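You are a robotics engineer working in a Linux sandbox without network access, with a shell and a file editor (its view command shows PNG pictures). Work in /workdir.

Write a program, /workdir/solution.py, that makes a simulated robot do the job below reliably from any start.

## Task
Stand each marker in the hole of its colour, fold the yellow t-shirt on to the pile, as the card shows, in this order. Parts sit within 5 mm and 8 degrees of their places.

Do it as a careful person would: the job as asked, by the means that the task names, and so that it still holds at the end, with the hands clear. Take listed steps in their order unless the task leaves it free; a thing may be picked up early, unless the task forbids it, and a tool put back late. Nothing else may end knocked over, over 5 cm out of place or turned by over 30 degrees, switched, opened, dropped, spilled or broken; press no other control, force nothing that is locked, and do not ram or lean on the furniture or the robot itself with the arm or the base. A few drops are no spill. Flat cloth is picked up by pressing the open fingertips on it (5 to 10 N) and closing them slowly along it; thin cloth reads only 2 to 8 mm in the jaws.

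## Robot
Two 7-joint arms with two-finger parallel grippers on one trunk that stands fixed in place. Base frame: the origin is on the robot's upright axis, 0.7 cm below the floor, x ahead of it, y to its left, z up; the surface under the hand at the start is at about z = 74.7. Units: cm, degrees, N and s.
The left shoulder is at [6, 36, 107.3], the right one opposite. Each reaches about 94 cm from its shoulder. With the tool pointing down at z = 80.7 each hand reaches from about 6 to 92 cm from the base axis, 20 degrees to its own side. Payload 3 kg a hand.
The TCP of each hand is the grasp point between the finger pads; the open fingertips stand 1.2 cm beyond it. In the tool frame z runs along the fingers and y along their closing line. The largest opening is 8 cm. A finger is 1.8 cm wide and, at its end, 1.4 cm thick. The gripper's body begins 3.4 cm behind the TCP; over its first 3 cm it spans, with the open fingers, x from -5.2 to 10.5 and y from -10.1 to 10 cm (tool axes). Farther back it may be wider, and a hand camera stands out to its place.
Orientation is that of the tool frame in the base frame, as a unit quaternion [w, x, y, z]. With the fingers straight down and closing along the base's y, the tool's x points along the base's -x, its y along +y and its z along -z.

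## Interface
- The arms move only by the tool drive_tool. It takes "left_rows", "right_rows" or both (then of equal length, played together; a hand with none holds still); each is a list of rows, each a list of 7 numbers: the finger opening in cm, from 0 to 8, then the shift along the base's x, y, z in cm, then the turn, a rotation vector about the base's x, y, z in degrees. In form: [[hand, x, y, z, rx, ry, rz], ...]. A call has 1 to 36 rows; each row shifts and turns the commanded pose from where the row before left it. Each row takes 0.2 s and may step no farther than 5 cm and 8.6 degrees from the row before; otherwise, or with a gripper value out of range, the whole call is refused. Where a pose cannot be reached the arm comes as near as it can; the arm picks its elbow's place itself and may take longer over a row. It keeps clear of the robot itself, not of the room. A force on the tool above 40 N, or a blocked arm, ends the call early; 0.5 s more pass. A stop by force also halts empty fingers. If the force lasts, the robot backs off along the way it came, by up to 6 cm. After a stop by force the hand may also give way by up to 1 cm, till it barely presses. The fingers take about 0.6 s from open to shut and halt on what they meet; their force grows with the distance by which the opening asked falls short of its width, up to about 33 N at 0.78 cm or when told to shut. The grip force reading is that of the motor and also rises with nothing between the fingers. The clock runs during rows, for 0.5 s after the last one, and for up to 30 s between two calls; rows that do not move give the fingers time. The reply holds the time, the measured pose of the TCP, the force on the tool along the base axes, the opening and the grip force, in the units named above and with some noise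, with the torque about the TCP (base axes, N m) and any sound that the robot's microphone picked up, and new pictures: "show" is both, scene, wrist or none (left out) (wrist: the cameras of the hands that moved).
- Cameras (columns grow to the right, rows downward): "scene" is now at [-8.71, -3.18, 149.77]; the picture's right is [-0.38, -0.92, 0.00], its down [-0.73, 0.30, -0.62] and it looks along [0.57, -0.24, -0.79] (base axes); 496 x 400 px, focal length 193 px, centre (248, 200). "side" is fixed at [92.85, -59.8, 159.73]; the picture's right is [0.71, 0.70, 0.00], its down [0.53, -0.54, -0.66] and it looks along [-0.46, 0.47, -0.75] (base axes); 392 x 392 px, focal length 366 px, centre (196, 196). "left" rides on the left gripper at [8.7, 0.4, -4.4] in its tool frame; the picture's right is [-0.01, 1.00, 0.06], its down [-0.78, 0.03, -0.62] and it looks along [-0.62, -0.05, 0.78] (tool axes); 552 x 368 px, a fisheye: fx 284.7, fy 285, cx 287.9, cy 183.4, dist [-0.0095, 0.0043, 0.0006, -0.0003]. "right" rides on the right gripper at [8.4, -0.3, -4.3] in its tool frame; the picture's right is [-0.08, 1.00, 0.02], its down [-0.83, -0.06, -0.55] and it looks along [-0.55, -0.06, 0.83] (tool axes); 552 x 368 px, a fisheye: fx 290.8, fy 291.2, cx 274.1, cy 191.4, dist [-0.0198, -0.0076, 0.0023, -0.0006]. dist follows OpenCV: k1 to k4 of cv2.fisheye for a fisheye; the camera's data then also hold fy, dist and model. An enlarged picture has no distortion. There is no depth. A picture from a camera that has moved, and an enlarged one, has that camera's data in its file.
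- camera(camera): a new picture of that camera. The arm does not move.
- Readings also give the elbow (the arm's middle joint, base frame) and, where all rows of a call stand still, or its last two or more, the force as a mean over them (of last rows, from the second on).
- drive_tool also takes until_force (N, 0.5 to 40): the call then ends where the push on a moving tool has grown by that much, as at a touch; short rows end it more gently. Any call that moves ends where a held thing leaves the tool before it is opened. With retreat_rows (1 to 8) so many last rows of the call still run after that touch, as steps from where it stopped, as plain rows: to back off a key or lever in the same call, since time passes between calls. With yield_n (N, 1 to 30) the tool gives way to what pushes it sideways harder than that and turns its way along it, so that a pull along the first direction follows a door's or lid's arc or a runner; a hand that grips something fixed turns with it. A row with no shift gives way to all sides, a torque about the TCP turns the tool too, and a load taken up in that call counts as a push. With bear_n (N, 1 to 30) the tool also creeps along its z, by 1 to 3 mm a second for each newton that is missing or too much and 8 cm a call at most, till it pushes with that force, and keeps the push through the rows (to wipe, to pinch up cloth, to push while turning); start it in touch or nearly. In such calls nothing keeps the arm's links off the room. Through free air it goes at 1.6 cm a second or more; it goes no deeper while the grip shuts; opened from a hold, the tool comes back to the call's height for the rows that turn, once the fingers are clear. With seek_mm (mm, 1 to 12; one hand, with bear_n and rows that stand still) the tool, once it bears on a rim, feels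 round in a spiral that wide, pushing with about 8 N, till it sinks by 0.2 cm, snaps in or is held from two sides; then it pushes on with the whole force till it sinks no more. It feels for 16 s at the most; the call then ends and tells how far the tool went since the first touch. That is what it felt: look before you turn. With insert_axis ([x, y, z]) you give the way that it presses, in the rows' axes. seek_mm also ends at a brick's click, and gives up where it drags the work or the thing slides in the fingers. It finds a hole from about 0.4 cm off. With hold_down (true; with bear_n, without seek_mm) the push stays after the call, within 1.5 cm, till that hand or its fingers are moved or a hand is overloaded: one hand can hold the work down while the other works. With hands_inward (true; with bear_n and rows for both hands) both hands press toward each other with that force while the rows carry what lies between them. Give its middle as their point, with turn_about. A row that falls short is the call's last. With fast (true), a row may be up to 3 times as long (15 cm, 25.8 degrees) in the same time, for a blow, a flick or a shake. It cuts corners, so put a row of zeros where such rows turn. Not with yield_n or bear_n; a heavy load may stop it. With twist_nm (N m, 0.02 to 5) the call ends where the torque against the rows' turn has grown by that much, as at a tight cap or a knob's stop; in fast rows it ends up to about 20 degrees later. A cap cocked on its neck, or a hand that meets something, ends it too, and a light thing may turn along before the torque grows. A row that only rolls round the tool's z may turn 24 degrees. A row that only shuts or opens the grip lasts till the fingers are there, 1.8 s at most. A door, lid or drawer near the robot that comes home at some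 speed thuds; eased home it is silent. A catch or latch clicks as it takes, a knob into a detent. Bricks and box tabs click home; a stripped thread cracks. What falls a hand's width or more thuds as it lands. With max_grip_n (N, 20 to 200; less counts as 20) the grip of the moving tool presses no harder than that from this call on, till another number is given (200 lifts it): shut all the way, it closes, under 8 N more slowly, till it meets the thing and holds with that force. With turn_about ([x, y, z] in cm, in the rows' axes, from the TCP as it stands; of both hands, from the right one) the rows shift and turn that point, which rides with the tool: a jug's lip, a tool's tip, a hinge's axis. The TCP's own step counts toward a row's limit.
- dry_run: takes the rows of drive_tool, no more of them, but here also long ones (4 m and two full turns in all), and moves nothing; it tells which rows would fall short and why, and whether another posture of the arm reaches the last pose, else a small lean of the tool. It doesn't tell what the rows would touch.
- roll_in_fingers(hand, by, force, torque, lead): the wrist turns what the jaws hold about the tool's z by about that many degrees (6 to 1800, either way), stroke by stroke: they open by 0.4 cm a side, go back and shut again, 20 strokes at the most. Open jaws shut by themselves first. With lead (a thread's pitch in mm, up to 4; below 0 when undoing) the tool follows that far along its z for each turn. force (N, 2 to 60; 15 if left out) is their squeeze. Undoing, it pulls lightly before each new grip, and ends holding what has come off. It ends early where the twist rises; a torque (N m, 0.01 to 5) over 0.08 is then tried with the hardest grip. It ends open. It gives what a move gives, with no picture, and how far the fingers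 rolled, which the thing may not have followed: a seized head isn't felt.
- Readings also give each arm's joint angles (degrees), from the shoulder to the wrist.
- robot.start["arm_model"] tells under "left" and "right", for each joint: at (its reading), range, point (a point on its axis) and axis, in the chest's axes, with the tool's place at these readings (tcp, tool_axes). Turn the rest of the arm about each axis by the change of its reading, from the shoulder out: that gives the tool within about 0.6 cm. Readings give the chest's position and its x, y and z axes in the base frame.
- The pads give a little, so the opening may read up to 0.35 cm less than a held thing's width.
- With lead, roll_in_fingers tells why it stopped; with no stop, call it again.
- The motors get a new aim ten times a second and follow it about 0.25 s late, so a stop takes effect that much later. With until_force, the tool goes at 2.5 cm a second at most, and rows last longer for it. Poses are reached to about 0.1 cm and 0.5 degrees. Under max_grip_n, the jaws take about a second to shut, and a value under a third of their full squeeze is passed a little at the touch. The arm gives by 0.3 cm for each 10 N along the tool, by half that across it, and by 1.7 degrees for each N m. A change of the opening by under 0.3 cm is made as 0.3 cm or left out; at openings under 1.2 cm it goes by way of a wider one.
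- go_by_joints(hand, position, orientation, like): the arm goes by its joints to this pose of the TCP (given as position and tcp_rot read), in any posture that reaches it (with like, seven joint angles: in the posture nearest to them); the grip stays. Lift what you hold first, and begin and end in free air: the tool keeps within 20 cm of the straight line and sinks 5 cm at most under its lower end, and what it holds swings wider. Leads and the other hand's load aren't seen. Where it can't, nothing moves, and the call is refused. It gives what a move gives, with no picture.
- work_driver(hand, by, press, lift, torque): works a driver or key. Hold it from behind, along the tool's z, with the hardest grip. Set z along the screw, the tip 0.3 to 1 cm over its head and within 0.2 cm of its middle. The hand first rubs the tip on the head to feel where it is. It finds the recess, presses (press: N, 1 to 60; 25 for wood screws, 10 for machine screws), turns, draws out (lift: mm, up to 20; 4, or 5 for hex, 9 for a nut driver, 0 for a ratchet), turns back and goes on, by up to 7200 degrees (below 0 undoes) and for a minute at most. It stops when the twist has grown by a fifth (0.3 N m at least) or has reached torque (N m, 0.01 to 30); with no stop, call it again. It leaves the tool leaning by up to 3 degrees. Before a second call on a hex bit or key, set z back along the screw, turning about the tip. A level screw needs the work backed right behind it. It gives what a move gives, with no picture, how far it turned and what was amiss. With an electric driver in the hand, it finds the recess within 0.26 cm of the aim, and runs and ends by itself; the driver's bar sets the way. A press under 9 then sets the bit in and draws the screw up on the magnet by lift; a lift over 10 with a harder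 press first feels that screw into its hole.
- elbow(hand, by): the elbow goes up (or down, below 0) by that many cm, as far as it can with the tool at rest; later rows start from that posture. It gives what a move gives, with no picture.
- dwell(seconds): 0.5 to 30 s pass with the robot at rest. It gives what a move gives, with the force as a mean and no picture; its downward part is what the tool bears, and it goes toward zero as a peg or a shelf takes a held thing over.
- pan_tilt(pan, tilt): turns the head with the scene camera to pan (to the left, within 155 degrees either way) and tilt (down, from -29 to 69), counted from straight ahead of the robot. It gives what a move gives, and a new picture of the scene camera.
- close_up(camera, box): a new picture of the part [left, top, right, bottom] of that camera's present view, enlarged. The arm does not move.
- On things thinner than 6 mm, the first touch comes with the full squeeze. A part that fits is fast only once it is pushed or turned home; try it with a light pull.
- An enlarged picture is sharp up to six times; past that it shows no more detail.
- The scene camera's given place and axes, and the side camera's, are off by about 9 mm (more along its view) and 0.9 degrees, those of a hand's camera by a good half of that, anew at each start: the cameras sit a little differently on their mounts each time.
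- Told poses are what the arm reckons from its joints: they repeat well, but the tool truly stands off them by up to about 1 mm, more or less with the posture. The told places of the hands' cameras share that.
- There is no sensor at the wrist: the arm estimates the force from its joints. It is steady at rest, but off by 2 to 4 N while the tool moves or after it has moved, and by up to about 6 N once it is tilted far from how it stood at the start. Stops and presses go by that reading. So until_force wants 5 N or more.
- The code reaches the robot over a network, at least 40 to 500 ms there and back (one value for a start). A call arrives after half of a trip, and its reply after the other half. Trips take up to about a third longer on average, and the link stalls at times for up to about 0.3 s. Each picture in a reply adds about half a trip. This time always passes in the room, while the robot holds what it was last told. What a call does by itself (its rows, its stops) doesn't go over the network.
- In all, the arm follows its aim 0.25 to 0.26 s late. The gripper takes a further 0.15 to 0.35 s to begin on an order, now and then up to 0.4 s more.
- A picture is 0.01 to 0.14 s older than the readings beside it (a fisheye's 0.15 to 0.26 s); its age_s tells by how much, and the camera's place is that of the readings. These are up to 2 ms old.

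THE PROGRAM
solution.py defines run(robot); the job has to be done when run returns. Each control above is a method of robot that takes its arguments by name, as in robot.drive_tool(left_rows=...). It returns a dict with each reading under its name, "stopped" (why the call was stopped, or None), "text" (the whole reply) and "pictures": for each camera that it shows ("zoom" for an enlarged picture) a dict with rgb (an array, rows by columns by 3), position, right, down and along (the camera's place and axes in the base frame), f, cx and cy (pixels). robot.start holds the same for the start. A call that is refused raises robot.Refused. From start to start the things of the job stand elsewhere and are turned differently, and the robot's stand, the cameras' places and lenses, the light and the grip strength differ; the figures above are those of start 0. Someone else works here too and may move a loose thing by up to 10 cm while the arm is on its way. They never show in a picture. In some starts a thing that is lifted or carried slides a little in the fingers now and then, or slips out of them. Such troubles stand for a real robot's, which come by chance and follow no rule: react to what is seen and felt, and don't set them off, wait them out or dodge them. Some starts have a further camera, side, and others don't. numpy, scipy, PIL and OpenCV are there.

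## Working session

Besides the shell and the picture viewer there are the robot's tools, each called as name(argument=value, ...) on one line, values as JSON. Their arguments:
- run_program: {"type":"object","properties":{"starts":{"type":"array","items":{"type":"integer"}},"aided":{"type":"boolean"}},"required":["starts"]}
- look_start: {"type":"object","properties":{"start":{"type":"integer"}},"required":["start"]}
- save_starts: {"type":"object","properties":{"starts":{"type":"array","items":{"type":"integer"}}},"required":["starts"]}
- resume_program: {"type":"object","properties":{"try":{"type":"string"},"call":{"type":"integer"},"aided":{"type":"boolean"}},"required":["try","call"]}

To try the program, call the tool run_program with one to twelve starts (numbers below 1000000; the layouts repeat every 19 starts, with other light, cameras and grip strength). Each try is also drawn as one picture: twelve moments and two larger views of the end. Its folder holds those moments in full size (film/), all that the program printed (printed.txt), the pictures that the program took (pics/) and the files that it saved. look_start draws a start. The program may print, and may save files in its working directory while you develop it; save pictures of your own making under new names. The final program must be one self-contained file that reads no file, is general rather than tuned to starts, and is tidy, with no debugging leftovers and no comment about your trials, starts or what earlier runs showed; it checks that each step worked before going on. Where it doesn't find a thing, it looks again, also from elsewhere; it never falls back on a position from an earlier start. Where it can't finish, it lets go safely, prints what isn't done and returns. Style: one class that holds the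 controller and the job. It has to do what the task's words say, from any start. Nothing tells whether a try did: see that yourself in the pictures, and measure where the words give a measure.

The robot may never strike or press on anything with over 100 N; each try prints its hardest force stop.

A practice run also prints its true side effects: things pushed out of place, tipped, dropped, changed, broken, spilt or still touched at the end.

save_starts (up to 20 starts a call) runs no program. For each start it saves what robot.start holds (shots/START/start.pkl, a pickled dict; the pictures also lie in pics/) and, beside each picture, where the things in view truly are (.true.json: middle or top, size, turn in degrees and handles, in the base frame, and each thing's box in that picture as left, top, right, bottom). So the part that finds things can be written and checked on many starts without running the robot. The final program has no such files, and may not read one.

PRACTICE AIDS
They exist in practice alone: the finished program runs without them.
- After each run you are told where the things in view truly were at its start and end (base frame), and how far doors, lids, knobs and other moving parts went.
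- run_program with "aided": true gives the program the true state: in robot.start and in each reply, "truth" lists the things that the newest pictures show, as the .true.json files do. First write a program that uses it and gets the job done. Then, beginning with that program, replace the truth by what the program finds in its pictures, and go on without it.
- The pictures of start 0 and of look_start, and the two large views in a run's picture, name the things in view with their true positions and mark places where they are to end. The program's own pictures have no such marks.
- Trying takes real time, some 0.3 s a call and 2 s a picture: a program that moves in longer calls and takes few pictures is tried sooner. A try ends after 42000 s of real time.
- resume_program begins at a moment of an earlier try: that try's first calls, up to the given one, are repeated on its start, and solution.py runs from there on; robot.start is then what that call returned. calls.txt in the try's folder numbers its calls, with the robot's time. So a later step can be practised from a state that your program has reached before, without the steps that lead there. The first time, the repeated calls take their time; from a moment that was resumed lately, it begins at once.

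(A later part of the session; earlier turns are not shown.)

```bash
cd /workdir && cat src/p3.py
```

```text
    # ------------------------------------------------------------- markers

    def rings_in(self, cam, z, colours=COLOURS):
        """The middles of the coloured rings that a picture shows at the height z."""
        grid = level_plane(self.board_spot + [6, 0], z, (22, 22), 0.1)
        image = sample(cam, grid)
        radius = np.hypot(*np.mgrid[-24:25, -24:25]) * 0.1
        ring, hole, rim = (1.0 < radius) & (radius < 1.4), radius < 0.65, (1.95 < radius) & (radius < 2.4)
        kernel = ring / ring.sum() - hole / hole.sum() - rim / rim.sum()
        rings = {}
        for colour in colours:
            mask = colour_mask(image, colour)
            score = cv2.filter2D(mask.astype(np.float32), -1, kernel)
            if score.max() > 0.4:
                mask &= norm(grid - grid.reshape(-1, 3)[score.argmax()]) < 2.2
                moments = cv2.moments(cv2.convexHull(np.argwhere(blobs(mask)[0]).astype(np.int32)))
                rings[colour] = grid_points(grid, np.array([moments["m01"], moments["m10"]]) / moments["m00"])
        return rings

    def find_holes(self):
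        """Places the stand's holes from the survey's pictures."""
        cams = self.views["right"] + [self.head_picture_of(at(self.board_spot, self.table + 2), 21)]
        rings = [self.rings_in(cam, self.table + 4.8) for cam in cams]
        seen = np.array([[c in found for c in COLOURS] for found in rings], float)
        if seen.sum(0).min() < 2:
            raise RuntimeError("the stand's holes are not to be seen")
        pixels = [project(cam, [found.get(c, UP) for c in COLOURS]) for cam, found in zip(cams, rings)]
        holes, _ = triangulate(cams, pixels, seen)
        holes[:, 2] = np.clip(holes[:, 2].mean(), self.table + 4.2, self.table + 5.4)
        self.holes = dict(zip(COLOURS, holes))

    def stands(self, cam, colour):
        """Whether the marker is seen upright in its hole."""
        hole = self.holes[colour]
        sideways = unit(np.cross(UP, hole - cam["position"]))
        mask = colour_mask(sample(cam, plane(hole + 5 * UP, UP, sideways, (2, 1.6), 0.1)), colour)
        return np.mean((mask.sum(1) > 8) & (mask.sum(1) < 23)) > 0.9

    def marker_in(self, cam, colour, centre, half):
        """The two ends of a marker that lies near centre, or None."""
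        grid = level_plane(centre, self.table + 1.2, (half, half), max(0.08, half / 250))
        mask = colour_mask(sample(cam, grid), colour)
        hole = self.holes[colour]
        return bar_of(grid, mask & (norm(to_height(cam, grid, hole[2]) - hole) > 2.1))

    def look_at_markers(self):
        """Returns the ends of the markers that do not stand yet (None if not found)."""
        self.park("right")
        cam = self.head_picture_of(np.mean(list(self.holes.values()), 0), 17)
        empty = self.rings_in(cam, self.holes["red"][2])
        todo = [c for c in COLOURS if c in empty or not self.stands(cam, c)]
        for colour, ring in empty.items():
            if norm(ring - self.holes[colour]) > 0.25 and not self.stands(cam, colour):
                self.holes[colour] = ring
        todo = [c for c in todo if not self.stands(cam, c)]
        lying = dict.fromkeys(sorted(todo, key=lambda c: -self.holes[c][1]))
        for half in (32, 55):
            if any(ends is None for ends in lying.values()):
                cam = self.head_picture_of(at(self.board_spot, self.table), half)
                for colour in [c for c in lying if lying[c] is None]:
                    lying[colour] = self.marker_in(cam, colour, self.board_spot, half)
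        for shift, yaw in (((14, 0), 150), ((-8, -8), 0), ((0, 16), 60), ((0, -24), 60)):
            if any(ends is None for ends in lying.values()):
                spot = at(self.board_spot + shift, self.table)
                self.travel({"right": self.viewpoint(spot, 38, yaw, 20)}, rest=3)
                cam = self.hand_picture("right")
                for colour in [c for c in lying if lying[c] is None]:
                    lying[colour] = self.marker_in(cam, colour, spot, 28)
        return lying

    def handy(self, ends, others):
        """Whether the leaning hand has room to take this marker near its cap."""
        frame = axes(bearing(ends[1] - ends[0]))
        grasp = ends[1, :2] - 2.3 * frame[0]
        along, across = ((np.array(list(self.holes.values()))[:, :2] - grasp) @ frame.T).T
        return (not np.any((along > -15) & (along < 20) & (np.abs(across) < 13.8))
                and abs(bearing(frame[0])) < 125 and self.leeway(grasp, others) > 3.9)

    def leeway(self, point, others):
        return min([norm(np.linspace(*ends, 25)[:, :2] - point).min() for ends in others] + [50])

    def take_marker(self, colour, ends, tilt, others):
        """Takes a lying marker: near its cap if the hand leans, else near its middle.

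        Returns its ends as they lay, or None if it is not in the hand.
        """
        grasp = None
        for _ in range(5):
            cap = unit((ends[1] - ends[0])[:2])
            if tilt:
                point, yaw = ends[1, :2] - 2.0 * cap, bearing(cap)
            else:
                points = [ends.mean(0)[:2] + s * cap for s in (0, 1, -1, 2, -2)]
                point = max(points, key=lambda p: min(self.leeway(p, others), 3.8))
                yaw = near(bearing(cap), 10 if grasp is None else grasp[3], 180)
            raised = grid_values(self.map_grid, self.board, point + box_points((-1.5, 1.5), (-1.5, 1.5)))
            floor = self.table + 0.6 * (raised.max() > 0.5)
            new = pose(at(point, floor + (1.55 if tilt else 1.4)), yaw, tilt, grip=2.6)
            if grasp is not None and norm(new[:2] - grasp[:2]) < 1.0 and abs(new[3] - grasp[3]) < 8:
                break
            hover = new + pose(at(-(2.0 if tilt else -2.0) * heading(yaw), 9), grip=5.4)
            if not self.travel({"right": hover}, rest=2):
                return None
            grasp = new
            cam = self.hand_picture("right")
            ends = self.marker_in(cam, colour, ends.mean(0), 16)
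            if ends is None:
                return None
            ends = to_height(cam, ends, floor + 0.75)
        else:
            return None
        above = new + pose(2.6 * UP)
        self.move({"right": above}, step=2.5, rest=1)
        self.trim({"right": above})
        if not self.move({"right": new}, step=0.5, until_force=8):
            self.move({"right": self.changed("right", 0.2 * UP)})
        self.move({"right": self.changed("right", grip=0)}, step=0.4, rest=3)
        self.taken_at = self.aim["right"].copy()
        if 1.0 < self.gap("right") < 2.0:
            self.move({"right": self.changed("right", 3 * UP)}, step=1.5)
        if 1.0 < self.gap("right") < 2.0:
            return ends
        self.move({"right": [self.changed("right", grip=2.8), self.changed("right", 5 * UP, grip=2.8)]}, step=1)
        return None

    def free_place(self, others):
        """Where on the bare table a marker would lie handy: its middle and its way."""
        grid = self.map_grid
        bare = signed_distance(self.bare, 0.4)
        low = signed_distance(morph(self.bare | (self.board > 0), cv2.MORPH_CLOSE, 4)
                              | (grid[..., 0] < 36), 0.4)
        spots = box_points((38, 66), (self.board_spot[1] - 40, self.board_spot[1] + 25), 1.5)
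        for spot in spots[np.argsort(norm(spots - self.board_spot + [4, 10]))]:
            for way in (0, -30, 30, -60, 60):
                frame = axes(way)
                ends = spot + np.outer([-6, 6], frame[0])
                if (grid_values(grid, bare, np.linspace(*ends, 7)).min() > 3.5
                        and grid_values(grid, low, spot + box_points((2, 13), (-11, 11), 2) @ frame).min() > 0
                        and min(self.leeway(p, others) for p in np.linspace(*ends, 7)) > 4.8
                        and self.handy(ends, others) and self.handy(ends + [1, 1], others)):
                    return spot, way
        raise RuntimeError("there is no free place to lay a marker down")

    def shift_marker(self, colour, ends, others):
        """Lays a marker where the leaning hand can take it."""
        spot, way = self.free_place(others)
        ends = self.take_marker(colour, ends, 0, others)
        if ends is None:
            return
        cap = unit((ends[1] - ends[0])[:2])
        point = spot + heading(way) * ((self.taken_at[:2] - ends.mean(0)[:2]) @ cap)
        yaw = near(self.taken_at[3] + way - bearing(cap), bearing(point - [6, -36]) + 45)
        away = -4 * heading(self.stand_angle()) if self.leeway(self.taken_at[:2], [self.row()]) < 9 else (0, 0)
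        height = self.table + (15 if self.standing else 5.5)
        down = pose(at(point, self.table + 1.5), yaw)
        if self.move({"right": [self.changed("right", z=height), self.changed("right", at(away, 0), z=height),
                                pose(at(point, height), yaw), down + pose(UP)]}, step=3):
            self.move({"right": down}, step=0.4, until_force=8)
        self.move({"right": self.changed("right", grip=3)}, step=0.7, rest=2)

    def row(self):
        holes = sorted(self.holes.values(), key=lambda hole: hole[1])
        return np.array([holes[0], holes[-1]])

    def stand_angle(self):
        return bearing(self.row()[1] - self.row()[0]) - 90

    def marker_in_hand(self, colour):
        """The held marker's foot and its upward axis, in the tool frame."""
        hand = self.measured("right")
        tool = tool_axes(hand[3:6])
        cam = self.head_picture_of(hand[:3] - 4 * UP, 11)
        upward = unit(UP - tool[2, 1] * tool[:, 1])
        grid = plane(hand[:3] - 7.5 * upward, upward, np.cross(upward, tool[:, 1]), (5.5, 7), 0.06)
        parts = [grid[b] for b in blobs(colour_mask(sample(cam, grid), colour), 300)[:3]]
        if not parts:
            return None
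        points = np.concatenate(parts)
        middle = points.mean(0)
        axis = np.linalg.svd(points - middle, full_matrices=False)[2][0]
        axis *= np.sign(axis[2])
        low, high = np.percentile((points - middle) @ axis, [0.2, 99.8])
        shaft = points[np.abs((points - middle) @ axis - (low + high) / 2) < (high - low) / 2 - 1.0]
        if high - low < 5 or len(shaft) < 200:
            return None
        sideways = np.cross(axis, tool[:, 1])
        slope, offset = np.polyfit((shaft - middle) @ axis, (shaft - middle) @ sideways, 1)
        sight = unit(middle - cam["position"])
        low += 0.5 * abs(sight @ axis) / np.sqrt(1 - (sight @ axis) ** 2)
        foot = middle + low * axis + (offset + slope * low) * sideways
        return (foot - hand[:3]) @ tool, unit(axis + slope * sideways) @ tool

    def insert_marker(self, colour):
        """Turns the held marker upright, lowers it into its hole and lets go."""
        hole = self.holes[colour]
        for _ in range(4):
            shown = pose(hole + [-2, -3, 21], bearing(hole[:2] - [6, -36]) + 95, MARKER_TILT - 90)
            self.move({"right": self.changed("right", z=max(self.aim["right"][2], self.table + 26))}, step=3.5)
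            if not self.unwind("right", shown + pose(4 * UP)):
                self.move({"right": self.changed("right", yaw=shown[3])})
            self.move({"right": shown}, step=3.5, rest=2)
            held = self.marker_in_hand(colour) if self.gap("right") > 0.9 else None
            if held is None:
                break
            foot, axis = held
            tilt = float(np.clip(-np.degrees(np.arctan2(-axis[0], -axis[2])), -75, -30))
            angles = [self.stand_angle() + 135, tilt, 0]
            tool = tool_axes(angles)
            if (tool @ axis)[2] < 0.995 or -(tool @ foot)[2] < 6.5:
                break
            entry = pose(hole - tool @ foot, *angles)
            self.move({"right": [entry + pose(10 * UP), entry + pose(0.9 * UP)]}, step=3, rest=1)
            if not self.trim({"right": entry + pose(0.9 * UP)}, 0.08) or self.gap("right") < 0.9:
                continue
            lowest = entry[2] + (tool @ [10.5, 0, -3.4])[2]
            depth = min(2.8, lowest - self.table - 1.3)
            self.move({"right": entry - pose(depth * UP)}, step=0.3, until_force=6)
            if entry[2] - self.measured("right")[2] > 1.3:
                self.move({"right": self.changed("right", grip=3.0)}, step=0.5, rest=3)
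                back = at(-4 * heading(angles[0]), 1.5)
                self.move({"right": [self.changed("right", back), self.changed("right", back + 12 * UP)]}, step=2.5)
                return
        self.lay_marker_down()

    def lay_marker_down(self):
        """Puts a marker that did not go in back on the table."""
        if self.gap("right") > 0.9:
            spot, way = self.free_place(self.lying_about)
            down = pose(at(spot + 4 * heading(way), self.table + 1.6), way, MARKER_TILT)
            self.travel({"right": down + pose(6 * UP)}, clear=24)
            self.move({"right": down}, step=0.5, until_force=6)
        self.move({"right": self.changed("right", grip=3)}, step=0.7, rest=2)

    def stand_markers(self):
        """Fills the holes from left to right; the hand then never meets a standing marker."""
        self.find_holes()
        for _ in range(18):
            lying = self.look_at_markers()
            self.standing = len(COLOURS) - len(lying)
            found = {c: ends for c, ends in lying.items() if ends is not None}
            if not found:
                break
            others = {c: [ends for k, ends in found.items() if k != c] for c in found}
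            awkward = [c for c in found if not self.handy(found[c], [])]
            colour = min(awkward, key=lambda c: self.leeway(found[c].mean(0)[:2], [self.row()]),
                         default=next(iter(found)))
            self.lying_about = others[colour]
            if not self.handy(found[colour], others[colour]):
                self.shift_marker(colour, found[colour], others[colour])
            elif self.take_marker(colour, found[colour], MARKER_TILT, others[colour]) is not None:
                self.insert_marker(colour)
        else:
            lying = self.look_at_markers()
        return [f"the {colour} marker does not stand in its hole" for colour in lying]
```

```bash
cd /workdir && cat src/p4.py; cat dev/util.py
```

```text
    # ------------------------------------------- seeing the pile and the room

    def from_above(self, centre):
        """A picture that the left hand takes straight down on a spot."""
        self.travel({"left": reaching("left", self.viewpoint(at(centre, self.table + 4), 36, 0, 27))}, rest=3)
        return self.hand_picture("left")

    def pile_in(self, cam, centre):
        """The pile's middle, the way its collar points and its size, or None."""
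        grid = level_plane(centre, self.table + PILE_HEIGHT - 1, (26, 26), 0.12)
        r, g, b = log_colours(sample(cam, grid))
        blue = np.minimum(b - r, 2 * (g - r))
        parts = blobs(morph(blue > max(0.2, np.percentile(blue, 97) / 2), cv2.MORPH_OPEN, 3), 10000)
        if not parts:
            return None
        top = hull_of(parts[0])
        middle, size, angle = cv2.minAreaRect(outline_of(grid, top).astype(np.float32))
        face = hull_of(blobs(top & (r > np.median(r[top]) + 0.4))[0])
        eyes = morph(face, cv2.MORPH_ERODE, 5) & (r < np.median(r[face]) - 0.7)
        if not eyes.any() or not 15 < min(size) < max(size) < 27:
            return None
        collar = bearing(grid[eyes].mean(0) - grid[face].mean(0))
        angle = near(near(angle + 90 * (size[1] > size[0]), collar, 180), 0)
        return SimpleNamespace(middle=np.array(middle), angle=angle, length=max(size), width=min(size))

    def look_at_pile(self):
        for _ in range(3):
            self.pile = self.pile_in(self.from_above(self.pile_spot), self.pile_spot)
            if self.pile is None:
                self.park()
                self.pile_spot = self.find_boards()[0]
                continue
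            centred = norm(self.pile.middle - self.pile_spot) < 5
            self.pile_spot = self.pile.middle
            if centred:
                return self.map_room()
        raise RuntimeError("the pile is not to be seen")

    def map_room(self):
        """Maps how high things stand on the table, and the room between them."""
        grid = self.map_grid[..., :2]
        along, across = np.moveaxis(np.abs((grid - self.pile.middle) @ axes(self.pile.angle).T), -1, 0)
        pile = (along < self.pile.length / 2) & (across < self.pile.width / 2)
        under_pile = (along < self.pile.length / 2 + 4.5) & (across < self.pile.width / 2 + 1.5)
        row = np.min([norm(grid - point[:2]) for point in np.linspace(*self.row(), 9)], 0)
        card = np.clip(3 * (signed_distance(self.tall, 0.4) + 1), 0, 27)
        self.heights = np.max([0.6 * (self.board | under_pile), (PILE_HEIGHT - 0.3) * pile,
                               5.2 * (row < 4.2), 14.5 * (row < 2.4), card], 0)
        self.room = signed_distance(self.on_top & (self.heights < 1), 0.4)
        self.flat = signed_distance(self.on_top & (self.heights == 0), 0.4)
        between = (grid[..., 1] < self.pile_spot[1]) & (grid[..., 1] > self.board_spot[1]) & (grid[..., 0] < 60)
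        self.middle = grid.reshape(-1, 2)[np.where(between, self.flat, 0).argmax()]

    def best_place(self, cloth, grasps, ways):
        """Where a piece of cloth lies clear of everything with its grasps in easy reach.

        Cloth and grasps are points in a frame whose origin and way are returned.
        """
        origins = self.middle + box_points((-30, 30), (-30, 30), 1.0)
        best = (np.inf, None, None)
        for way in ways:
            points = origins[:, None] + cloth @ axes(way)
            cost = (excess(2.5, grid_values(self.map_grid, self.room, points)) ** 2).sum(1) / 3
            cost += excess(2, grid_values(self.map_grid, self.flat, points)).sum(1) / 4
            cost += abs(way - np.mean(ways)) / 10 + norm(points.mean(1) - self.middle) / 10
            for hand, grasp in grasps:
                points = at(origins + grasp @ axes(way), self.table + TIP + 0.7)
                stretch = stretch_of(hand, points)
                shape = points[:, None] + HAND_SHAPE @ tool_axes([way - 90 * np.sign(grasp[1]), 0, 0]).T
                sunk = self.table + grid_values(self.map_grid, self.heights, shape) - shape[..., 2]
                cost += (excess(stretch, 66) ** 2 + excess(30, stretch) ** 2) / 8 + excess(sunk.max(1), -0.7)
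            if cost.min() < best[0]:
                best = (cost.min(), origins[cost.argmin()], way)
        return best[1:]

    # ---------------------------------------------------- seeing the shirt

    def shirt_in(self, cam, grid, tones):
        """What a picture shows of the shirt on a grid, given how yellow table and cloth are."""
        res = norm(grid[0, 1] - grid[0, 0])
        yellow, red = yellowness(sample(cam, grid))
        stand = np.min([norm(to_height(cam, grid, h[2] - 2) - h + 2 * UP) for h in self.holes.values()], 0)
        mask = (yellow > np.mean(tones)) & (red < 0.6 * yellow) & (stand > 5)
        parts = blobs(morph(morph(mask, cv2.MORPH_OPEN, 2), cv2.MORPH_CLOSE, 2), 60 / res ** 2)
        if not parts:
            return None
        white = morph(yellow < min(tones[0] - 0.08, 0.45 * tones[1]), cv2.MORPH_OPEN, 1)
        mask = ndimage.binary_fill_holes(parts[0])
        for patch in blobs(white & ~mask, 4 / res ** 2):
            if (patch & hull_of(mask)).sum() > 0.8 * patch.sum():
                mask = ndimage.binary_fill_holes(mask | morph(patch, cv2.MORPH_DILATE, 2))
        picture = morph(mask & (yellow < 0.5 * tones[1]), cv2.MORPH_OPEN, 2)
        return SimpleNamespace(grid=grid, mask=mask, outline=outline_of(grid, mask), middle=grid[mask].mean(0)[:2],
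                               area=mask.sum() * res ** 2, picture=picture, face_up=picture.sum() * res ** 2 > 15)

    def tones_in(self, cam, grid):
        """How yellow the table and the shirt look in a picture."""
        image = sample(cam, grid)
        yellow, shown = yellowness(image)[0], morph(image.max(-1) > 25, cv2.MORPH_ERODE, 3)
        wood = np.percentile(yellow[shown & (grid_values(self.map_grid, self.flat, grid) > 2)
                                    & (grid_values(self.map_grid, self.bare, grid) > 0.5)], 35)
        cloth = np.sort(yellow[shown])[-int(80 / norm(grid[0, 1] - grid[0, 0]) ** 2)]
        return wood, max(np.median(yellow[shown & (yellow >= (wood + cloth) / 2)]), wood + 0.2)

    def look_at_shirt(self, height=0.5):
        """The shirt on the table, with its edges taken to lie at that height."""
        for half in (34, 60):
            grid = level_plane(self.middle, self.table + height, (38, half + 4), 0.2)
            frame = self.middle + np.array([[-32, 0], [-20, half], [-20, -half], [30, half], [30, -half]])
            cam = self.head_picture(at(frame, self.table))
            self.tones = self.tones or self.tones_in(cam, grid)
            seen = self.shirt_in(cam, grid, self.tones)
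            if seen and (half == 60 or np.abs(seen.outline - self.middle)[:, 1].max() < half):
                return seen
        raise RuntimeError("the yellow t-shirt is not to be seen")

    def faces_robot(self):
        """Whether the shirt that hangs from both hands shows its picture."""
        left, right = (self.aim[h][:3] for h in HANDS)
        grid = plane((left + right) / 2 - 26 * UP, UP, unit(left - right), (17, 20), 0.2)
        seen = self.shirt_in(self.head_picture(grid[::20, ::20]), grid, self.tones)
        if seen is None:
            raise RuntimeError("the t-shirt does not hang from the hands")
        return seen.face_up

    # --------------------------------------------------- handling the cloth

    def cleared(self, goal):
        """The goal, raised till the hand touches nothing."""
        points = goal[:3] + HAND_SHAPE @ tool_axes(goal[3:6]).T
        sunk = self.table + 0.3 + grid_values(self.map_grid, self.heights, points) - points[:, 2]
        return goal + pose(max(sunk.max(), 0) * UP)

    def grasp_pose(self, hand, point, yaws, opening, tilts=(0, -10, 10, -20, 20)):
        """How hard it is for a hand to pinch at a point, and its easiest pose there."""
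        options = []
        for rank, yaw in enumerate(yaws):
            easy = easy_yaw(hand, point)
            for tilt in tilts:
                goal = self.cleared(pose(at(point, self.table + TIP), near(yaw, easy), tilt, 0, opening))
                stretch = stretch_of(hand, goal[:3], tool_axes(goal[3:6])[:, 2])
                cost = (rank + abs(tilt) / 8 + excess(abs(goal[3] - easy), 100) / 15 + excess(30, stretch)
                        + 2 * excess(stretch, 69) + 20 * excess(goal[2] - self.table, TIP + 1.3))
                options.append((cost, goal))
        return min(options, key=lambda option: option[0])

    def both_hands(self, points, facing, height, lead=0.0, grip=0.0):
        """Poses of both hands side by side, cameras outward, leaning apart if they are close.

        The fingers close along the facing direction and point that way by lead.
        """
        tilt = -1.4 * excess(23, norm(points["left"] - points["right"]))
        return {h: self.cleared(reaching(h, pose(at(points[h], self.table + height), facing - 90 * SIDE[h],
                                                 tilt, lead * SIDE[h], grip))) for h in HANDS}

    def holds(self, hands):
        return all(0.08 < self.gap(h) < 2.5 for h in hands)

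    def pinch(self, grasps, press=7):
        """Presses the open fingers on the cloth and shuts them; lets go unless all hold."""
        there = self.travel(grasps) or all(norm((g - self.aim[h])[:2]) < 1 and self.aim[h][2] - g[2] < 2.5
                                           for h, g in grasps.items())
        if there:
            ways = {h: [self.aim[h]] * 4 + [self.changed(h, grip=grip) for grip in (*np.linspace(g[6], 1.3, 5)[1:], 0)]
                    for h, g in grasps.items()}
            if not self.move(ways, bear_n=press):
                self.move({h: self.changed(h, grip=0) for h in grasps})
            if self.holds(grasps):
                return True
        self.let_go(grasps)
        return False

    def carry(self, way, step=3.5):
        """Takes the cloth through a list of poses of one hand or both."""
        arrived = self.move({h: [goals[h] for goals in way] for h in way[0]}, step=step)
        if not self.holds(way[0]):
            raise RuntimeError("the t-shirt slipped out of the fingers")
        if not arrived and max(norm((g - self.aim[h])[:3]) for h, g in way[-1].items()) > 3:
            raise RuntimeError("the hands could not carry the t-shirt all the way")

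    def let_go(self, hands, sweep=(0, 0)):
        """Opens the fingers, strokes the pinched cloth flat by a sweep and leaves."""
        self.move({h: [self.changed(h, grip=3.5), self.cleared(reaching(h, self.changed(h, at(sweep, 0.1), grip=3.5))),
                       reaching(h, self.changed(h, at(sweep, 9), grip=3.5)),
                       reaching(h, self.changed(h, at(sweep, 0), z=max(self.aim[h][2] + 9, self.table + 20), grip=3.5))]
                   for h in hands}, step=(4, 1.5, 3, 4.8))
        self.park(*hands)

    def put_down(self):
        """Sets down whatever the hands still hold, on the free part of the table."""
        hands = [h for h in HANDS if self.aim[h][6] == 0 and self.holds([h])]
        for hand in HANDS:
            if hand not in hands:
                self.park(hand)
        if hands:
            shift = at(self.middle - np.mean([self.aim[h][:2] for h in hands], 0), 0)
            high = max(self.aim[h][2] for h in hands)
            if high > self.table + 15:
                self.move({h: [reaching(h, self.changed(h, f * shift, z=z))
                               for f, z in ((0, self.table + 50), (1, self.table + 50), (1, self.table + 10))]
                           for h in hands})
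            self.let_go(hands)

    # ------------------------------------------------------------ spreading

    def tip_grasp(self, hand, seen, tip, opening):
        """A pinch across an end of the cloth that sticks out."""
        cloth = seen.grid[seen.mask][:, :2]
        outward = bearing(tip - cloth[norm(cloth - tip) < 9].mean(0))
        point = seated(seen.grid, seen.mask, tip - 1.5 * heading(outward), outward + 90, opening)
        return self.grasp_pose(hand, point, (outward + 180, outward), opening)

    def hang_up(self, height, widest):
        """Lifts what both hands hold, turns it across the robot's view and draws it taut."""
        left, right = (self.aim[h][:2] for h in HANDS)
        middle, width, facing = (left + right) / 2, norm(left - right), near(bearing(left - right) - 90, 0)
        start = self.both_hands(abreast(middle, facing, width), facing, 2)
        way = []
        for part in np.linspace(0.1, 1, 10):
            risen, turn = min(1.0, 1.7 * part), facing * min(1.0, 1.7 * (1 - part))
            goals = self.both_hands(abreast(middle + risen * (self.middle - middle), turn, width), turn, height * risen)
            way.append({h: g + (1 - risen) * (self.aim[h] - start[h]) for h, g in goals.items()})
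        self.carry(way, step=4.8)
        if widest > width + 0.5:
            self.move(self.both_hands(abreast(self.middle, 0, widest), 0, height), step=0.5, until_force=6)

    def lay_out(self, end, trail, length, facing):
        """Lowers the hanging cloth so that it trails from the hands in the direction trail."""
        left, right = (self.aim[h][:3] for h in HANDS)
        middle, width = (left + right)[:2] / 2, norm(left - right) - 0.6
        first = end + (length + 3) * heading(trail)
        way = [self.both_hands(abreast(middle, turn, width), turn, left[2] - self.table)
               for turn in np.linspace(0, facing, 1 + int(abs(facing) / 20))]
        way.append(self.both_hands(abreast(first, facing, width), facing, length + 7))
        for along, height in ((length + 2, length + 2.5), *np.linspace((length - 5, length - 3), (4, 7), 7), (0, 3)):
            way.append(self.both_hands(abreast(end + along * heading(trail), facing, width), facing, height))
        self.carry(way, step=3.7)
        self.let_go(HANDS)

    def spread_ends(self):
        """Draws the two held ends apart and lays the cloth between them on the table."""
        cloth = np.array([[0, 25], [0, 0], [0, -25], [15, 21], [15, -21], [30, 16], [30, -16]])
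        grasps = [(h, np.array(p) * [1, SIDE[h]]) for h in HANDS for p in ((0, 21), (28, 13))]
        end, trail = self.best_place(cloth, grasps, range(-25, 26, 5))
        self.hang_up(38, 54)
        self.lay_out(end, trail, 31, trail)

    def spread_by_far_ends(self, seen):
        """Hangs the shirt from an end; its lowest point is then a sleeve or a corner of the hem."""
        tips = seen.outline[cv2.convexHull(seen.outline.astype(np.float32), returnPoints=False)[:, 0]]
        behind = excess(unit(tips - seen.middle) @ unit(seen.middle - self.head["position"][:2]), 0.2)
        if self.dropped_at is None:
            score = norm(tips - seen.middle) - 12 * behind * (seen.area < 650)
        else:
            score = norm(tips - self.dropped_at)
        score += self.chance.normal(0, 0.3 + self.misses, len(tips))
        options = [(*self.tip_grasp(hand, seen, tips[i], 3.6 + min(self.misses, 3)), score[i], hand)
                   for i in np.argsort(-score)[:8] for hand in HANDS]
        _, grasp, _, hand = min(options, key=lambda option: option[0] - option[2])
        self.dropped_at = None
        if not self.pinch({hand: grasp}):
            return False
        other, yaw, across = HANDS[hand == "left"], -90 * SIDE[hand], heading(105 * SIDE[hand])

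        def held(along, height):
            return {hand: self.cleared(reaching(hand, pose(at(self.middle - [3, 0] + along * across, self.table + height), yaw)))}

        self.carry([{hand: reaching(hand, pose(at(seen.middle, self.table + 25), grasp[3]))},
                    held(-8, 56), held(-13, 54), held(-12, 48), held(19, 20)], step=4.5)
        for opening in (3.6, 5):
            seen = self.look_at_shirt()
            tip = seen.outline[(seen.outline @ across).argmin()]
            if (self.aim[hand][:2] - tip) @ across < 25:
                break
            grasp = self.tip_grasp(other, seen, tip, opening)[1]
            if self.pinch({other: grasp}):
                self.spread_ends()
                return True
        self.carry([held(21, 5)])
        self.dropped_at = self.aim[hand][:2].copy()
        self.let_go([hand])
        return True

    def spread_by_sleeves(self, seen, cuffs):
        cuffs = sorted(cuffs, key=lambda cuff: -cuff[1])
        grasps = {h: self.tip_grasp(h, seen, cuff, 3.4 + min(self.misses, 2))[1] for h, cuff in zip(HANDS, cuffs)}
        if not self.pinch(grasps):
            return False
        self.spread_ends()
        return True

    def hem_grasps(self, seen, corners, opening, margin):
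        """Pinches of both hands at the two corners of an edge."""
        facing = near(bearing(corners["left"] - corners["right"]) - 90, 0)
        points = {h: seated(seen.grid, seen.mask, corners[h], facing, opening, margin) for h in HANDS}
        tilt = -1.4 * excess(23, norm(points["left"] - points["right"]))
        if abs(facing) > 60:
            tilts = {h: (-18,) if SIDE[h] * facing > 0 else (0, 10, 20) for h in HANDS}
        else:
            tilts = dict.fromkeys(HANDS, (tilt, min(tilt, -10), min(tilt, -20)))
        return {h: self.grasp_pose(h, points[h], [facing - 90 * SIDE[h]], opening, tilts[h])[1] for h in HANDS}

    def spread_by_hem(self, seen, corners):
        """Lays the shirt face down with its collar toward the robot.

        If it hangs the wrong way round for that, it is laid sideways, so that the hands can change corners.
        """
        if not self.pinch(self.hem_grasps(seen, corners, 2.6 + 0.5 * min(self.misses, 3), 0.2 + 0.2 * min(self.misses, 3))):
            return False
        self.hang_up(46, 28.5)
        cloth = np.vstack([SHIRT, (SHIRT + np.roll(SHIRT, 1, 0)) / 2]) + [19.2, 0]
        if self.faces_robot():
            side = 1 if self.middle[1] > 0 else -1
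            grasps = [(h, np.array([0, across])) for h in HANDS for across in (-13.5, 13.5)]
            end, trail = self.best_place(cloth, grasps, side * np.arange(75, 96, 5))
            self.lay_out(end, trail, 40, trail)
        else:
            grasps = [(h, np.array(p) * [1, -SIDE[h]]) for h in HANDS for p in ((0, 13.5), (1, 10), (24, 19), (38, 7))]
            end, trail = self.best_place(cloth, grasps, range(156, 205, 4))
            self.lay_out(end, trail, 40, trail - 180)
        return True

    def spread_shirt(self):
        """Unfolds the shirt step by step till it lies flat and face down; returns how it lies."""
        done = []
        for _ in range(16):
            seen = self.look_at_shirt()
            lay, share = fit_lay(seen.outline, folded=False)
            flat = share > 0.88
            if flat and not seen.face_up and abs(near(lay[2], 180) - 180) < 35 and is_smooth(seen, lay, done.count("hem")):
                return seen, lay
            if not flat:
                lay, share = fit_lay(seen.outline, folded=True)
            hem, cuffs = (corners_in_sight(seen.outline, lay, corner) for corner in (HEM, CUFF_TOP))
            if hem and share > 0.84 and done[-4:] != ["hem"] * 4:
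                swap = not seen.face_up if flat else hem[0][1] < hem[1][1]
                left, right = hem[::-1] if swap else hem
                if abs(near(bearing(left - right) - 90, 0)) > 115:
                    left, right = right, left
                step, held = "hem", self.spread_by_hem(seen, {"left": left, "right": right})
            elif cuffs and share > 0.8 and abs(unit(cuffs[0] - cuffs[1])[1]) > 0.4 and done[-2:] != ["sleeves"] * 2:
                step, held = "sleeves", self.spread_by_sleeves(seen, cuffs)
            else:
                step, held = "ends", self.spread_by_far_ends(seen)
            done.append(step)
            self.misses = 0 if held else self.misses + 1
        raise RuntimeError("the t-shirt could not be spread out")
import json,glob,sys,os
import numpy as np, cv2
from PIL import Image
def load(f):
    f=f.replace('.png','')
    c=json.load(open(f+'.json'))
    for k in ('position','right','down','along','dist'):
        if k in c: c[k]=np.array(c[k],float)
    c['rgb']=np.array(Image.open(f+'.png').convert('RGB'))
    return c
def sheet(ims,n,out='/workdir/tmp/a.png',labels=None):
    ims=[np.dstack([i]*3) if i.ndim==2 else i for i in ims]
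    h=max(i.shape[0] for i in ims);w=max(i.shape[1] for i in ims)
    M=np.zeros((h*((len(ims)+n-1)//n),w*min(n,len(ims)),3),np.uint8)
    for k,i in enumerate(ims):
        M[k//n*h:k//n*h+i.shape[0],k%n*w:k%n*w+i.shape[1]]=i
        if labels: cv2.putText(M,str(labels[k]),(k%n*w+2,k//n*h+12),0,.42,(255,255,255),1)
    Image.fromarray(M).save(out)
def offline(run):
    """Job after the survey, rebuilt from a run's pictures."""
    import lib,pickle
    from lib import at,remounted,HANDS
    fs=[f for f in sorted(glob.glob(run+'/pics/*.png')) if '/000_' not in f]
    P=[load(f) for f in fs[:16]]
    j=lib.Job.__new__(lib.Job); j.mount={n:np.zeros(6) for n in HANDS+('scene',)}; j.table=74.2
    class R:
        def pan_tilt(s,**k): return {'pictures':{'scene':P.pop(0)}}
        def close_up(s,**k): return {'pictures':{'zoom':P.pop(0)}}
        def camera(s,camera): return {'pictures':{camera:P.pop(0)}}
    j.robot=R(); j.park=j.move=j.travel=j.feel_table=lambda *a,**k:True
    keep=P[2]
    j.survey(); P[:]=[keep]
    return j
def job_of(run):
    import lib,pickle
    j=lib.Job.__new__(lib.Job); j.__dict__.update(pickle.load(open(sorted(glob.glob(run+'/state_*.pkl'),key=os.path.getmtime)[0],'rb'))); return j
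def draw_lay(im,g,lay,col):
    import lib
    for f in lib.flaps(lay): cv2.polylines(im,[np.round(lib.grid_pixels(g,f)).astype(np.int32)],True,col,1)
```

```bash
cd /workdir && for r in runs/*; do echo $r $(ls $r/pics 2>/dev/null | wc -l) $(ls $r | tr '\n' ' ' | cut -c1-150); done | tail -32; cat dev/t5.py; sed -n '/^def run/,$p' solution.py | cut -c1-260; df -h /workdir | tail -1
```

```text
runs/006_start12 30 calls.txt film film.png pics printed.txt solution.py truth.json
runs/006_start15 30 calls.txt film film.png pics printed.txt solution.py truth.json
runs/006_start17 30 calls.txt film film.png pics printed.txt solution.py truth.json
runs/006_start20 30 calls.txt film film.png pics printed.txt solution.py truth.json
runs/006_start3 30 calls.txt film film.png pics printed.txt solution.py truth.json
runs/006_start5 30 calls.txt film film.png pics printed.txt solution.py truth.json
runs/006_start8 30 calls.txt film film.png pics printed.txt solution.py truth.json
runs/007_start16 36 calls.txt film film.png log.txt pics printed.txt solution.py state_25.pkl
runs/007_start3 36 calls.txt film film.png log.txt pics printed.txt solution.py state_25.pkl
runs/008_start11 82 calls.txt film film.png log.txt pics printed.txt solution.py state_25.pkl
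runs/008_start16 94 calls.txt film film.png log.txt pics printed.txt solution.py state_25.pkl
runs/008_start3 78 calls.txt film film.png log.txt pics printed.txt solution.py state_25.pkl
runs/008_start4 38 calls.txt film film.png log.txt pics printed.txt solution.py state_25.pkl
runs/009_start0 48 calls.txt film film.png log.txt pics printed.txt solution.py state_26.pkl state_41.pkl v027_start.png v031_hang.png v033_laid.png v038_taut.png v041_e
runs/009_start12 48 calls.txt film film.png log.txt pics printed.txt solution.py state_26.pkl state_41.pkl v027_start.png v031_hang.png v033_laid.png v038_taut.png v041_e
runs/009_start13 38 calls.txt film film.png log.txt pics printed.txt solution.py
runs/009_start17 48 calls.txt film film.png log.txt pics printed.txt solution.py state_26.pkl state_41.pkl v027_start.png v031_hang.png v033_laid.png v038_taut.png v041_e
runs/009_start3 48 calls.txt film film.png log.txt pics printed.txt solution.py state_26.pkl state_41.pkl v027_start.png v031_hang.png v033_laid.png v038_taut.png v041_e
runs/009_start4 38 calls.txt film film.png log.txt pics printed.txt solution.py
runs/009_start6 48 calls.txt film film.png log.txt pics printed.txt solution.py state_26.pkl state_41.pkl v027_start.png v031_hang.png v033_laid.png v038_taut.png v041_e
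runs/009_start9 48 calls.txt film film.png log.txt pics printed.txt solution.py state_26.pkl state_41.pkl v027_start.png v031_hang.png v033_laid.png v038_taut.png v041_e
runs/010_start17 10 calls.txt film film.png log.txt pics printed.txt solution.py state_9.pkl v004_hang.png v005_hang.png v007_laid.png v009_end.png
runs/011_start17 14 calls.txt film film.png log.txt pics printed.txt solution.py state_11.pkl v003_left.png v004_right.png v006_hang.png v007_hang.png v009_laid.png v011_
runs/012_start17 22 calls.txt film film.png log.txt pics printed.txt solution.py state_31.pkl state_7.pkl v004_hang.png v007_flat.png v011_held.png v013_fold.png v017_hel
runs/013_start17 10 calls.txt film film.png log.txt pics printed.txt solution.py state_17.pkl state_6.pkl v006_flat.png v011_fold.png v016_fold.png v017_strip.png
runs/014_start17 22 calls.txt film film.png log.txt pics printed.txt solution.py state_12.pkl state_18.pkl v001_flat.png v006_fold.png v011_fold.png v012_strip.png v016_h
runs/015_start17 12 calls.txt film film.png log.txt pics printed.txt solution.py v003.png
runs/016_start17 16 calls.txt film film.png log.txt pics printed.txt solution.py v003.png v007.png v011.png
runs/017_start17 12 calls.txt film film.png log.txt pics printed.txt solution.py v001_z.png v006_fold.png v011_fold.png v016_fold.png v017_strip.png
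runs/018_start17 4 calls.txt film film.png log.txt pics printed.txt solution.py v001_z.png
runs/019_start17 14 calls.txt film film.png log.txt pics printed.txt solution.py v001_z.png v008_fold.png v015_packet.png v016_packet.png v021_turned.png v022_turned.png
runs/020_start17 18 calls.txt film film.png log.txt pics printed.txt solution.py v001_p.png v006_left.png v007_right.png v008_hang.png v010_hang.png v014_packet.png v015_
from util import *; from lib import *; import time,pickle
np.set_printoptions(precision=1,suppress=True)
ims=[];L=[]
runs=sorted(glob.glob('../runs/005*'))+['../runs/009_start0','../runs/009_start6','../runs/009_start13']
for r in runs:
    f='../tmp/job_'+r.split('/')[-1]+'.pkl'
    if os.path.exists(f): j=Job.__new__(Job); j.__dict__.update(pickle.load(open(f,'rb')))
    else:
        j=offline(r); j.find_holes(); pickle.dump({k:v for k,v in j.__dict__.items() if k!='robot' and not callable(v)},open(f,'wb'))
    j.pile=j.pile_in(j.views['left'][0],j.pile_spot); print(r[-8:],j.pile and (j.pile.middle,np.array([j.pile.angle,j.pile.length,j.pile.width])),end=' ')
    if j.pile is None: continue
    j.pile_spot=j.pile.middle; j.map_room()
    g=j.map_grid; cam=remounted(j.head,j.mount['scene']); im=sample(cam,g); im[...,0]=np.maximum(im[...,0],np.clip(j.heights*40,0,255))
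    cloth = np.vstack([SHIRT, (SHIRT + np.roll(SHIRT, 1, 0)) / 2]) + [19.2, 0]
    side = 1 if j.middle[1] > 0 else -1; t0=time.time()
    for grasps,ways,col in (([(h, np.array([0, a])) for h in HANDS for a in (-13.5, 13.5)],side*np.arange(75,96,5),(0,255,0)),([(h, np.array(p) * [1, -SIDE[h]]) for h in HANDS for p in ((0, 13.5), (1, 10), (24, 19), (38, 7))],range(156,205,4),(0,0,255))):
        e,t=j.best_place(cloth,grasps,ways); draw_lay(im,g,np.array([*(e+19.2*heading(t)),t,1,0,99]),col)
        print(e,t,np.array([stretch_of(h,at(e+p@axes(t),76)) for h,p in grasps]).round().astype(int),end=' ')
    print(np.array(j.tones_in(cam,level_plane(j.middle,j.table,(38,38),.2)))*10)
    ims.append(im); L.append(r[-7:])
sheet(ims,5,labels=L)
/dev/vda        252G  2.0G   80G   3% /
```

```bash
cd /workdir && ls runs/009_start0/pics runs/005_start3/pics runs/006_start3/pics | grep -v json | tr '\n' ' '; echo; for r in 017 019 020; do echo == $r; sed -n '/^def peek/,$p' runs/${r}_start17/solution.py | tail -n +7 | cut -c1-240; done
```

```text
runs/005_start3/pics: 000_left.png 000_right.png 000_scene.png 000_side.png 002_scene.png  runs/006_start3/pics: 000_left.png 000_right.png 000_scene.png 000_side.png 002_scene.png 003_zoom.png 004_zoom.png 005_zoom.png 006_left.png 006_right.png 007_left.png 007_right.png 009_left.png 009_right.png 013_zoom.png  runs/009_start0/pics: 000_left.png 000_right.png 000_scene.png 000_side.png 002_scene.png 003_zoom.png 004_zoom.png 006_left.png 007_right.png 010_left.png 011_right.png 013_left.png 014_right.png 017_left.png 018_right.png 020_left.png 021_right.png 024_zoom.png 031_zoom.png 032_zoom.png 038_zoom.png 040_zoom.png 047_zoom.png 052_zoom.png 
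== 017
BLOB= 'c$}2IcZ{rQdfm6HB}GayU_q1&!LSV*5Nz2nWzw)^$)G*72%7{6@((fXYL_!}Z};uoRn--`ySgjqoMTt#oMUyYuFzGTbG~72&iT&l(gX|`u+Mqx4j_ZH3=clkeD&2^U-itL`MsylbDpORzZAXyqaTRBw2^=6`O%Hq#t2V-so_?YGUE9UB&tT4`k#GOA(h|yXN{@`W$g{Q{DwN>`S-q(->Q&G6iT_OLKz81JijbfMm)
def way(*L): return {h:[l[h] for l in L] for h in L[0]}
def away(j,hs,d=(0,0),grip=3.5): j.move({k:[j.changed(k,grip=grip),j.changed(k,at(d,0.1),grip=grip),j.changed(k,at(d,18),grip=grip),j.parked(k)] for k in hs},step=[4,1.5,4.8,4.8]); j.park()
def zoom(j,tag,c,half=17,ang=0,z=1):
    cam=j.head_picture_of(at(c,j.table+z),half*1.2); save(f'v{j.robot.n:03d}_{tag}',sample(cam,level_plane(c,j.table+z,(half,half),half/220,ang))); log(tag,j.robot.thing())
def run(robot):
    j=restore(robot,BLOB)
    g,m,t=shot(j,'z'); O=outline_of(g,m)
    lay=np.array([56.78,18.64,-6.85,1.03,0,99])
    W=9.25; F=axes(lay[2])
    def carry(h,a,b,closing,opening,top,z,sweep):
        yaw=j.easy_yaw(h,a,closing-90)
        if not j.pinch({h:pose(at(a,j.table+TIP+1),yaw,grip=opening)}): log('miss')
        j.move({h:[reaching(h,at(a+f*(b-a),j.table+max(zz*top+TIP,z*(f>.5))),yaw) for f,zz in((.08,.3),(.28,.8),(.5,1),(.72,.8),(.92,.3),(1,0))]},step=3)
        away(j,[h],sweep*unit(b-a))
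        return shot(j,'fold')
    def repair(h,g,m):
        L=(outline_of(g,m)-lay[:2])@F.T; L=L[L[:,0]<-10]; c=L[(L@[-.25,SIDE[h]]).argmax()]; log(h,c)
        if abs(c[1])<12: return g,m
        return carry(h,lay[:2]+(c+[.9,-2.0*SIDE[h]])@F,lay[:2]+[-20.3,6.5*SIDE[h]]@F,lay[2]+115*SIDE[h],2.8,3,2.4,3)[:2]
    g,m=repair('left',g,m)
    lo,up=[corner_of(O,lay,c,-1) for c in (CUFF_LOW,CUFF_TOP)]; inw=heading(bearing(up-lo)+90)
    a=up+1.5*unit(lo-up)+1.1*inw; p=(a-lay[:2])@F.T; d=-p[1]-W-1.6
    g,m,t=carry('right',a,lay[:2]+[p[0],-(W-d+.8)]@F,bearing(inw),3.2,.8*d,3.6,3)
    g,m=repair('right',g,m); zoom(j,'strip',lay[:2],24,lay[2])
    L=(g[m][:,:2]-lay[:2])@F.T; lo,hi=np.percentile(L[:,0],[1,99]); lo-=.3; hi+=.4
    y0,y1=np.percentile(L[(L[:,0]>lo+1.5)&(L[:,0]<lo+4),1],[1,99]); log(lo,hi,y0,y1)
    Y={'left':y1-1.8,'right':y0+1.8}; x0=lo+2.2; x1=hi-4.2; d=(x1-x0)/2
    def hp(x,z,grip=0): return {h:reaching(h,at(lay[:2]+[x,Y[h]]@F,j.table+z),lay[2]-90*SIDE[h],-8,grip) for h in HANDS}
    if not j.pinch(hp(x0,2.5,4)): return
    j.move(way(*[hp(x0+f*2*d,z) for f,z in ((.03,3),(.35,.62*d+2),(.65,.62*d+2),(1,3.5))]),step=4)
    away(j,HANDS,4*F[0])
    g,m,t=shot(j,'packet'); zoom(j,'packet',g[m].mean(0),17,lay[2])
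== 019
BLOB= 'c$}2IcZ{rQdfm6HB}GayU_q1&!LSV*5Nz2nWzw)^$)G*72%7{6@((fXYL_!}Z};uoRn--`ySgjqoMTt#oMUyYuFzGTbG~72&iT&l(gX|`u+Mqx4j_ZH3=clkeD&2^U-itL`MsylbDpORzZAXyqaTRBw2^=6`O%Hq#t2V-so_?YGUE9UB&tT4`k#GOA(h|yXN{@`W$g{Q{DwN>`S-q(->Q&G6iT_OLKz81JijbfMm)
def way(*L): return {h:[l[h] for l in L] for h in L[0]}
def away(j,hs,d=(0,0),grip=3.5): j.move({k:[j.changed(k,grip=grip),j.changed(k,at(d,0.1),grip=grip),j.changed(k,at(d,18),grip=grip),j.parked(k)] for k in hs},step=[4,1.5,4.8,4.8]); j.park()
def zoom(j,tag,c,half=17,ang=0,z=1):
    cam=j.head_picture_of(at(c,j.table+z),half*1.2); save(f'v{j.robot.n:03d}_{tag}',sample(cam,level_plane(c,j.table+z,(half,half),half/220,ang))); log(tag,j.robot.thing())
def run(robot):
    j=restore(robot,BLOB)
    g,m,t=shot(j,'z'); O=outline_of(g,m)
    lay=np.array([56.78,18.64,-6.85,1.03,0,99])
    W=9.25; F=axes(lay[2])
    def carry(h,a,b,closing,opening,top,z,sweep):
        yaw=j.easy_yaw(h,a,closing-90)
        if not j.pinch({h:pose(at(a,j.table+TIP+1),yaw,grip=opening)}): log('miss'); raise SystemExit
        j.move({h:[reaching(h,at(a+f*(b-a),j.table+max(zz*top+TIP,z*(f>.5))),yaw) for f,zz in((.08,.3),(.28,.8),(.5,1),(.72,.8),(.92,.3),(1,0))]},step=3)
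        away(j,[h],sweep*unit(b-a))
        return shot(j,'fold')
    h='left'
    L=(O-lay[:2])@F.T; L=L[L[:,0]<-10]; c=L[(L@[-.25,SIDE[h]]).argmax()]; log(h,c)
    a=seated(g,m,lay[:2]+c@F,lay[2]+70,2.8,.3); log(a)
    g,m,t=carry(h,a,lay[:2]+[-20.3,6.3]@F,lay[2]+70,2.8,3,2.6,2)
    lay[2]=-3; F=axes(-3)
    L=(g[m][:,:2]-lay[:2])@F.T; lo,hi=np.percentile(L[:,0],[1,99]); lo-=.3; hi+=.4
    O=outline_of(g,m); A={h:seated(g,m,O[(O@([-1,SIDE[h]]@F)).argmax()],-3,3.6,.4) for h in HANDS}
    A={h:(A[h]-lay[:2])@F.T for h in HANDS}; log(A,lo,hi)
    def hp(f,z,grip=0): return {h:reaching(h,at(lay[:2]+[A[h][0]+f*(hi+lo-2*A[h][0]-2),A[h][1]]@F,j.table+z),lay[2]-90*SIDE[h],-8,grip) for h in HANDS}
    if not j.pinch(hp(0,2.5,3.6)): return
    j.move(way(*[hp(f,z) for f,z in ((.03,3),(.35,13),(.65,13),(1,3.8))]),step=4)
    away(j,HANDS,3*F[0])
    g,m,t=shot(j,'packet'); c=g[m].mean(0); zoom(j,'packet',c,17,lay[2])
    h='left'; j.travel({h:pose(at(c,j.table+6),-140,grip=8)})
    j.move({h:j.changed(h,z=j.table+2.2)},step=1,until_force=6)
    j.move({h:[j.aim[h]]*2+[j.changed(h,(-6,-3,0),yaw=40)]},bear_n=5)
    away(j,[h],grip=8)
    g,m,t=shot(j,'turned'); c=g[m].mean(0); zoom(j,'turned',c,17,lay[2])
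== 020
BLOB= 'c$}2IcZ{rQdfm6HB}GayU_q1&!LSV*5Nz2nWzw)^$)G*72%7{6@((fXYL_!}Z};uoRn--`ySgjqoMTt#oMUyYuFzGTbG~72&iT&l(gX|`u+Mqx4j_ZH3=clkeD&2^U-itL`MsylbDpORzZAXyqaTRBw2^=6`O%Hq#t2V-so_?YGUE9UB&tT4`k#GOA(h|yXN{@`W$g{Q{DwN>`S-q(->Q&G6iT_OLKz81JijbfMm)
def way(*L): return {h:[l[h] for l in L] for h in L[0]}
def away(j,hs,d=(0,0),grip=3.5): j.move({k:[j.changed(k,grip=grip),j.changed(k,at(d,0.1),grip=grip),j.changed(k,at(d,18),grip=grip),j.parked(k)] for k in hs},step=[4,1.5,4.8,4.8]); j.park()
def zoom(j,tag,c,half=17,ang=0,z=1):
    cam=j.head_picture_of(at(c,j.table+z),half*1.2); save(f'v{j.robot.n:03d}_{tag}',sample(cam,level_plane(c,j.table+z,(half,half),half/220,ang))); log(tag,j.robot.thing())
def run(robot):
    j=restore(robot,BLOB)
    g,m,t=shot(j,'p'); O=outline_of(g,m); ang=3; F=axes(ang)
    A={h:O[(O@([-1,SIDE[h]]@F)).argmax()]+[1.0,-1.3*SIDE[h]]@F for h in HANDS}; log(A)
    def hp(x,z,lean=0,grip=0,w=0): return {h:pose(at(A[h]+[x,w*SIDE[h]]@F,j.table+z),ang-90*SIDE[h],-8,-lean*-SIDE[h],grip) for h in HANDS}
    log([tool_axes(p[3:6])[:,2] for p in hp(0,0,12).values()])
    ok=j.pinch(hp(0,3,10,4.4))
    for h in HANDS:
        c=j.robot.close_up(camera=h,box=[150,150,420,368])['pictures']['zoom']; save(f'v{j.robot.n:03d}_{h}',cv2.resize(c['rgb'],(380,300)))
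    if not ok: return
    j.move(way(hp(.5,4,10),hp(6,16),hp(8,27,w=.3)),step=3,rest=2)
    P=(j.aim['left'][:3]+j.aim['right'][:3])/2-11*UP
    save(f'v{j.robot.n:03d}_hang',j.head_picture_of(P,17)['rgb']); log(j.robot.thing()); peek(j,'hang',P,18)
    j.move(way(hp(-14,27,w=.3),hp(-14,23,w=.3),hp(-9,19,-10,w=.3),hp(3,8,-25,w=.3),hp(8,3.2,-25,w=.3)),step=2.5)
    away(j,HANDS,2.5*F[0])
    g,m,t=shot(j,'packet'); c=g[m].mean(0); zoom(j,'packet',c,17,ang,2)
    j.travel({'right':j.viewpoint(c+2*UP,28,100,-42)},clear=25,rest=3); c=j.hand_picture('right'); save(f'v{j.robot.n:03d}_low',c['rgb'][40:340,60:500])
```

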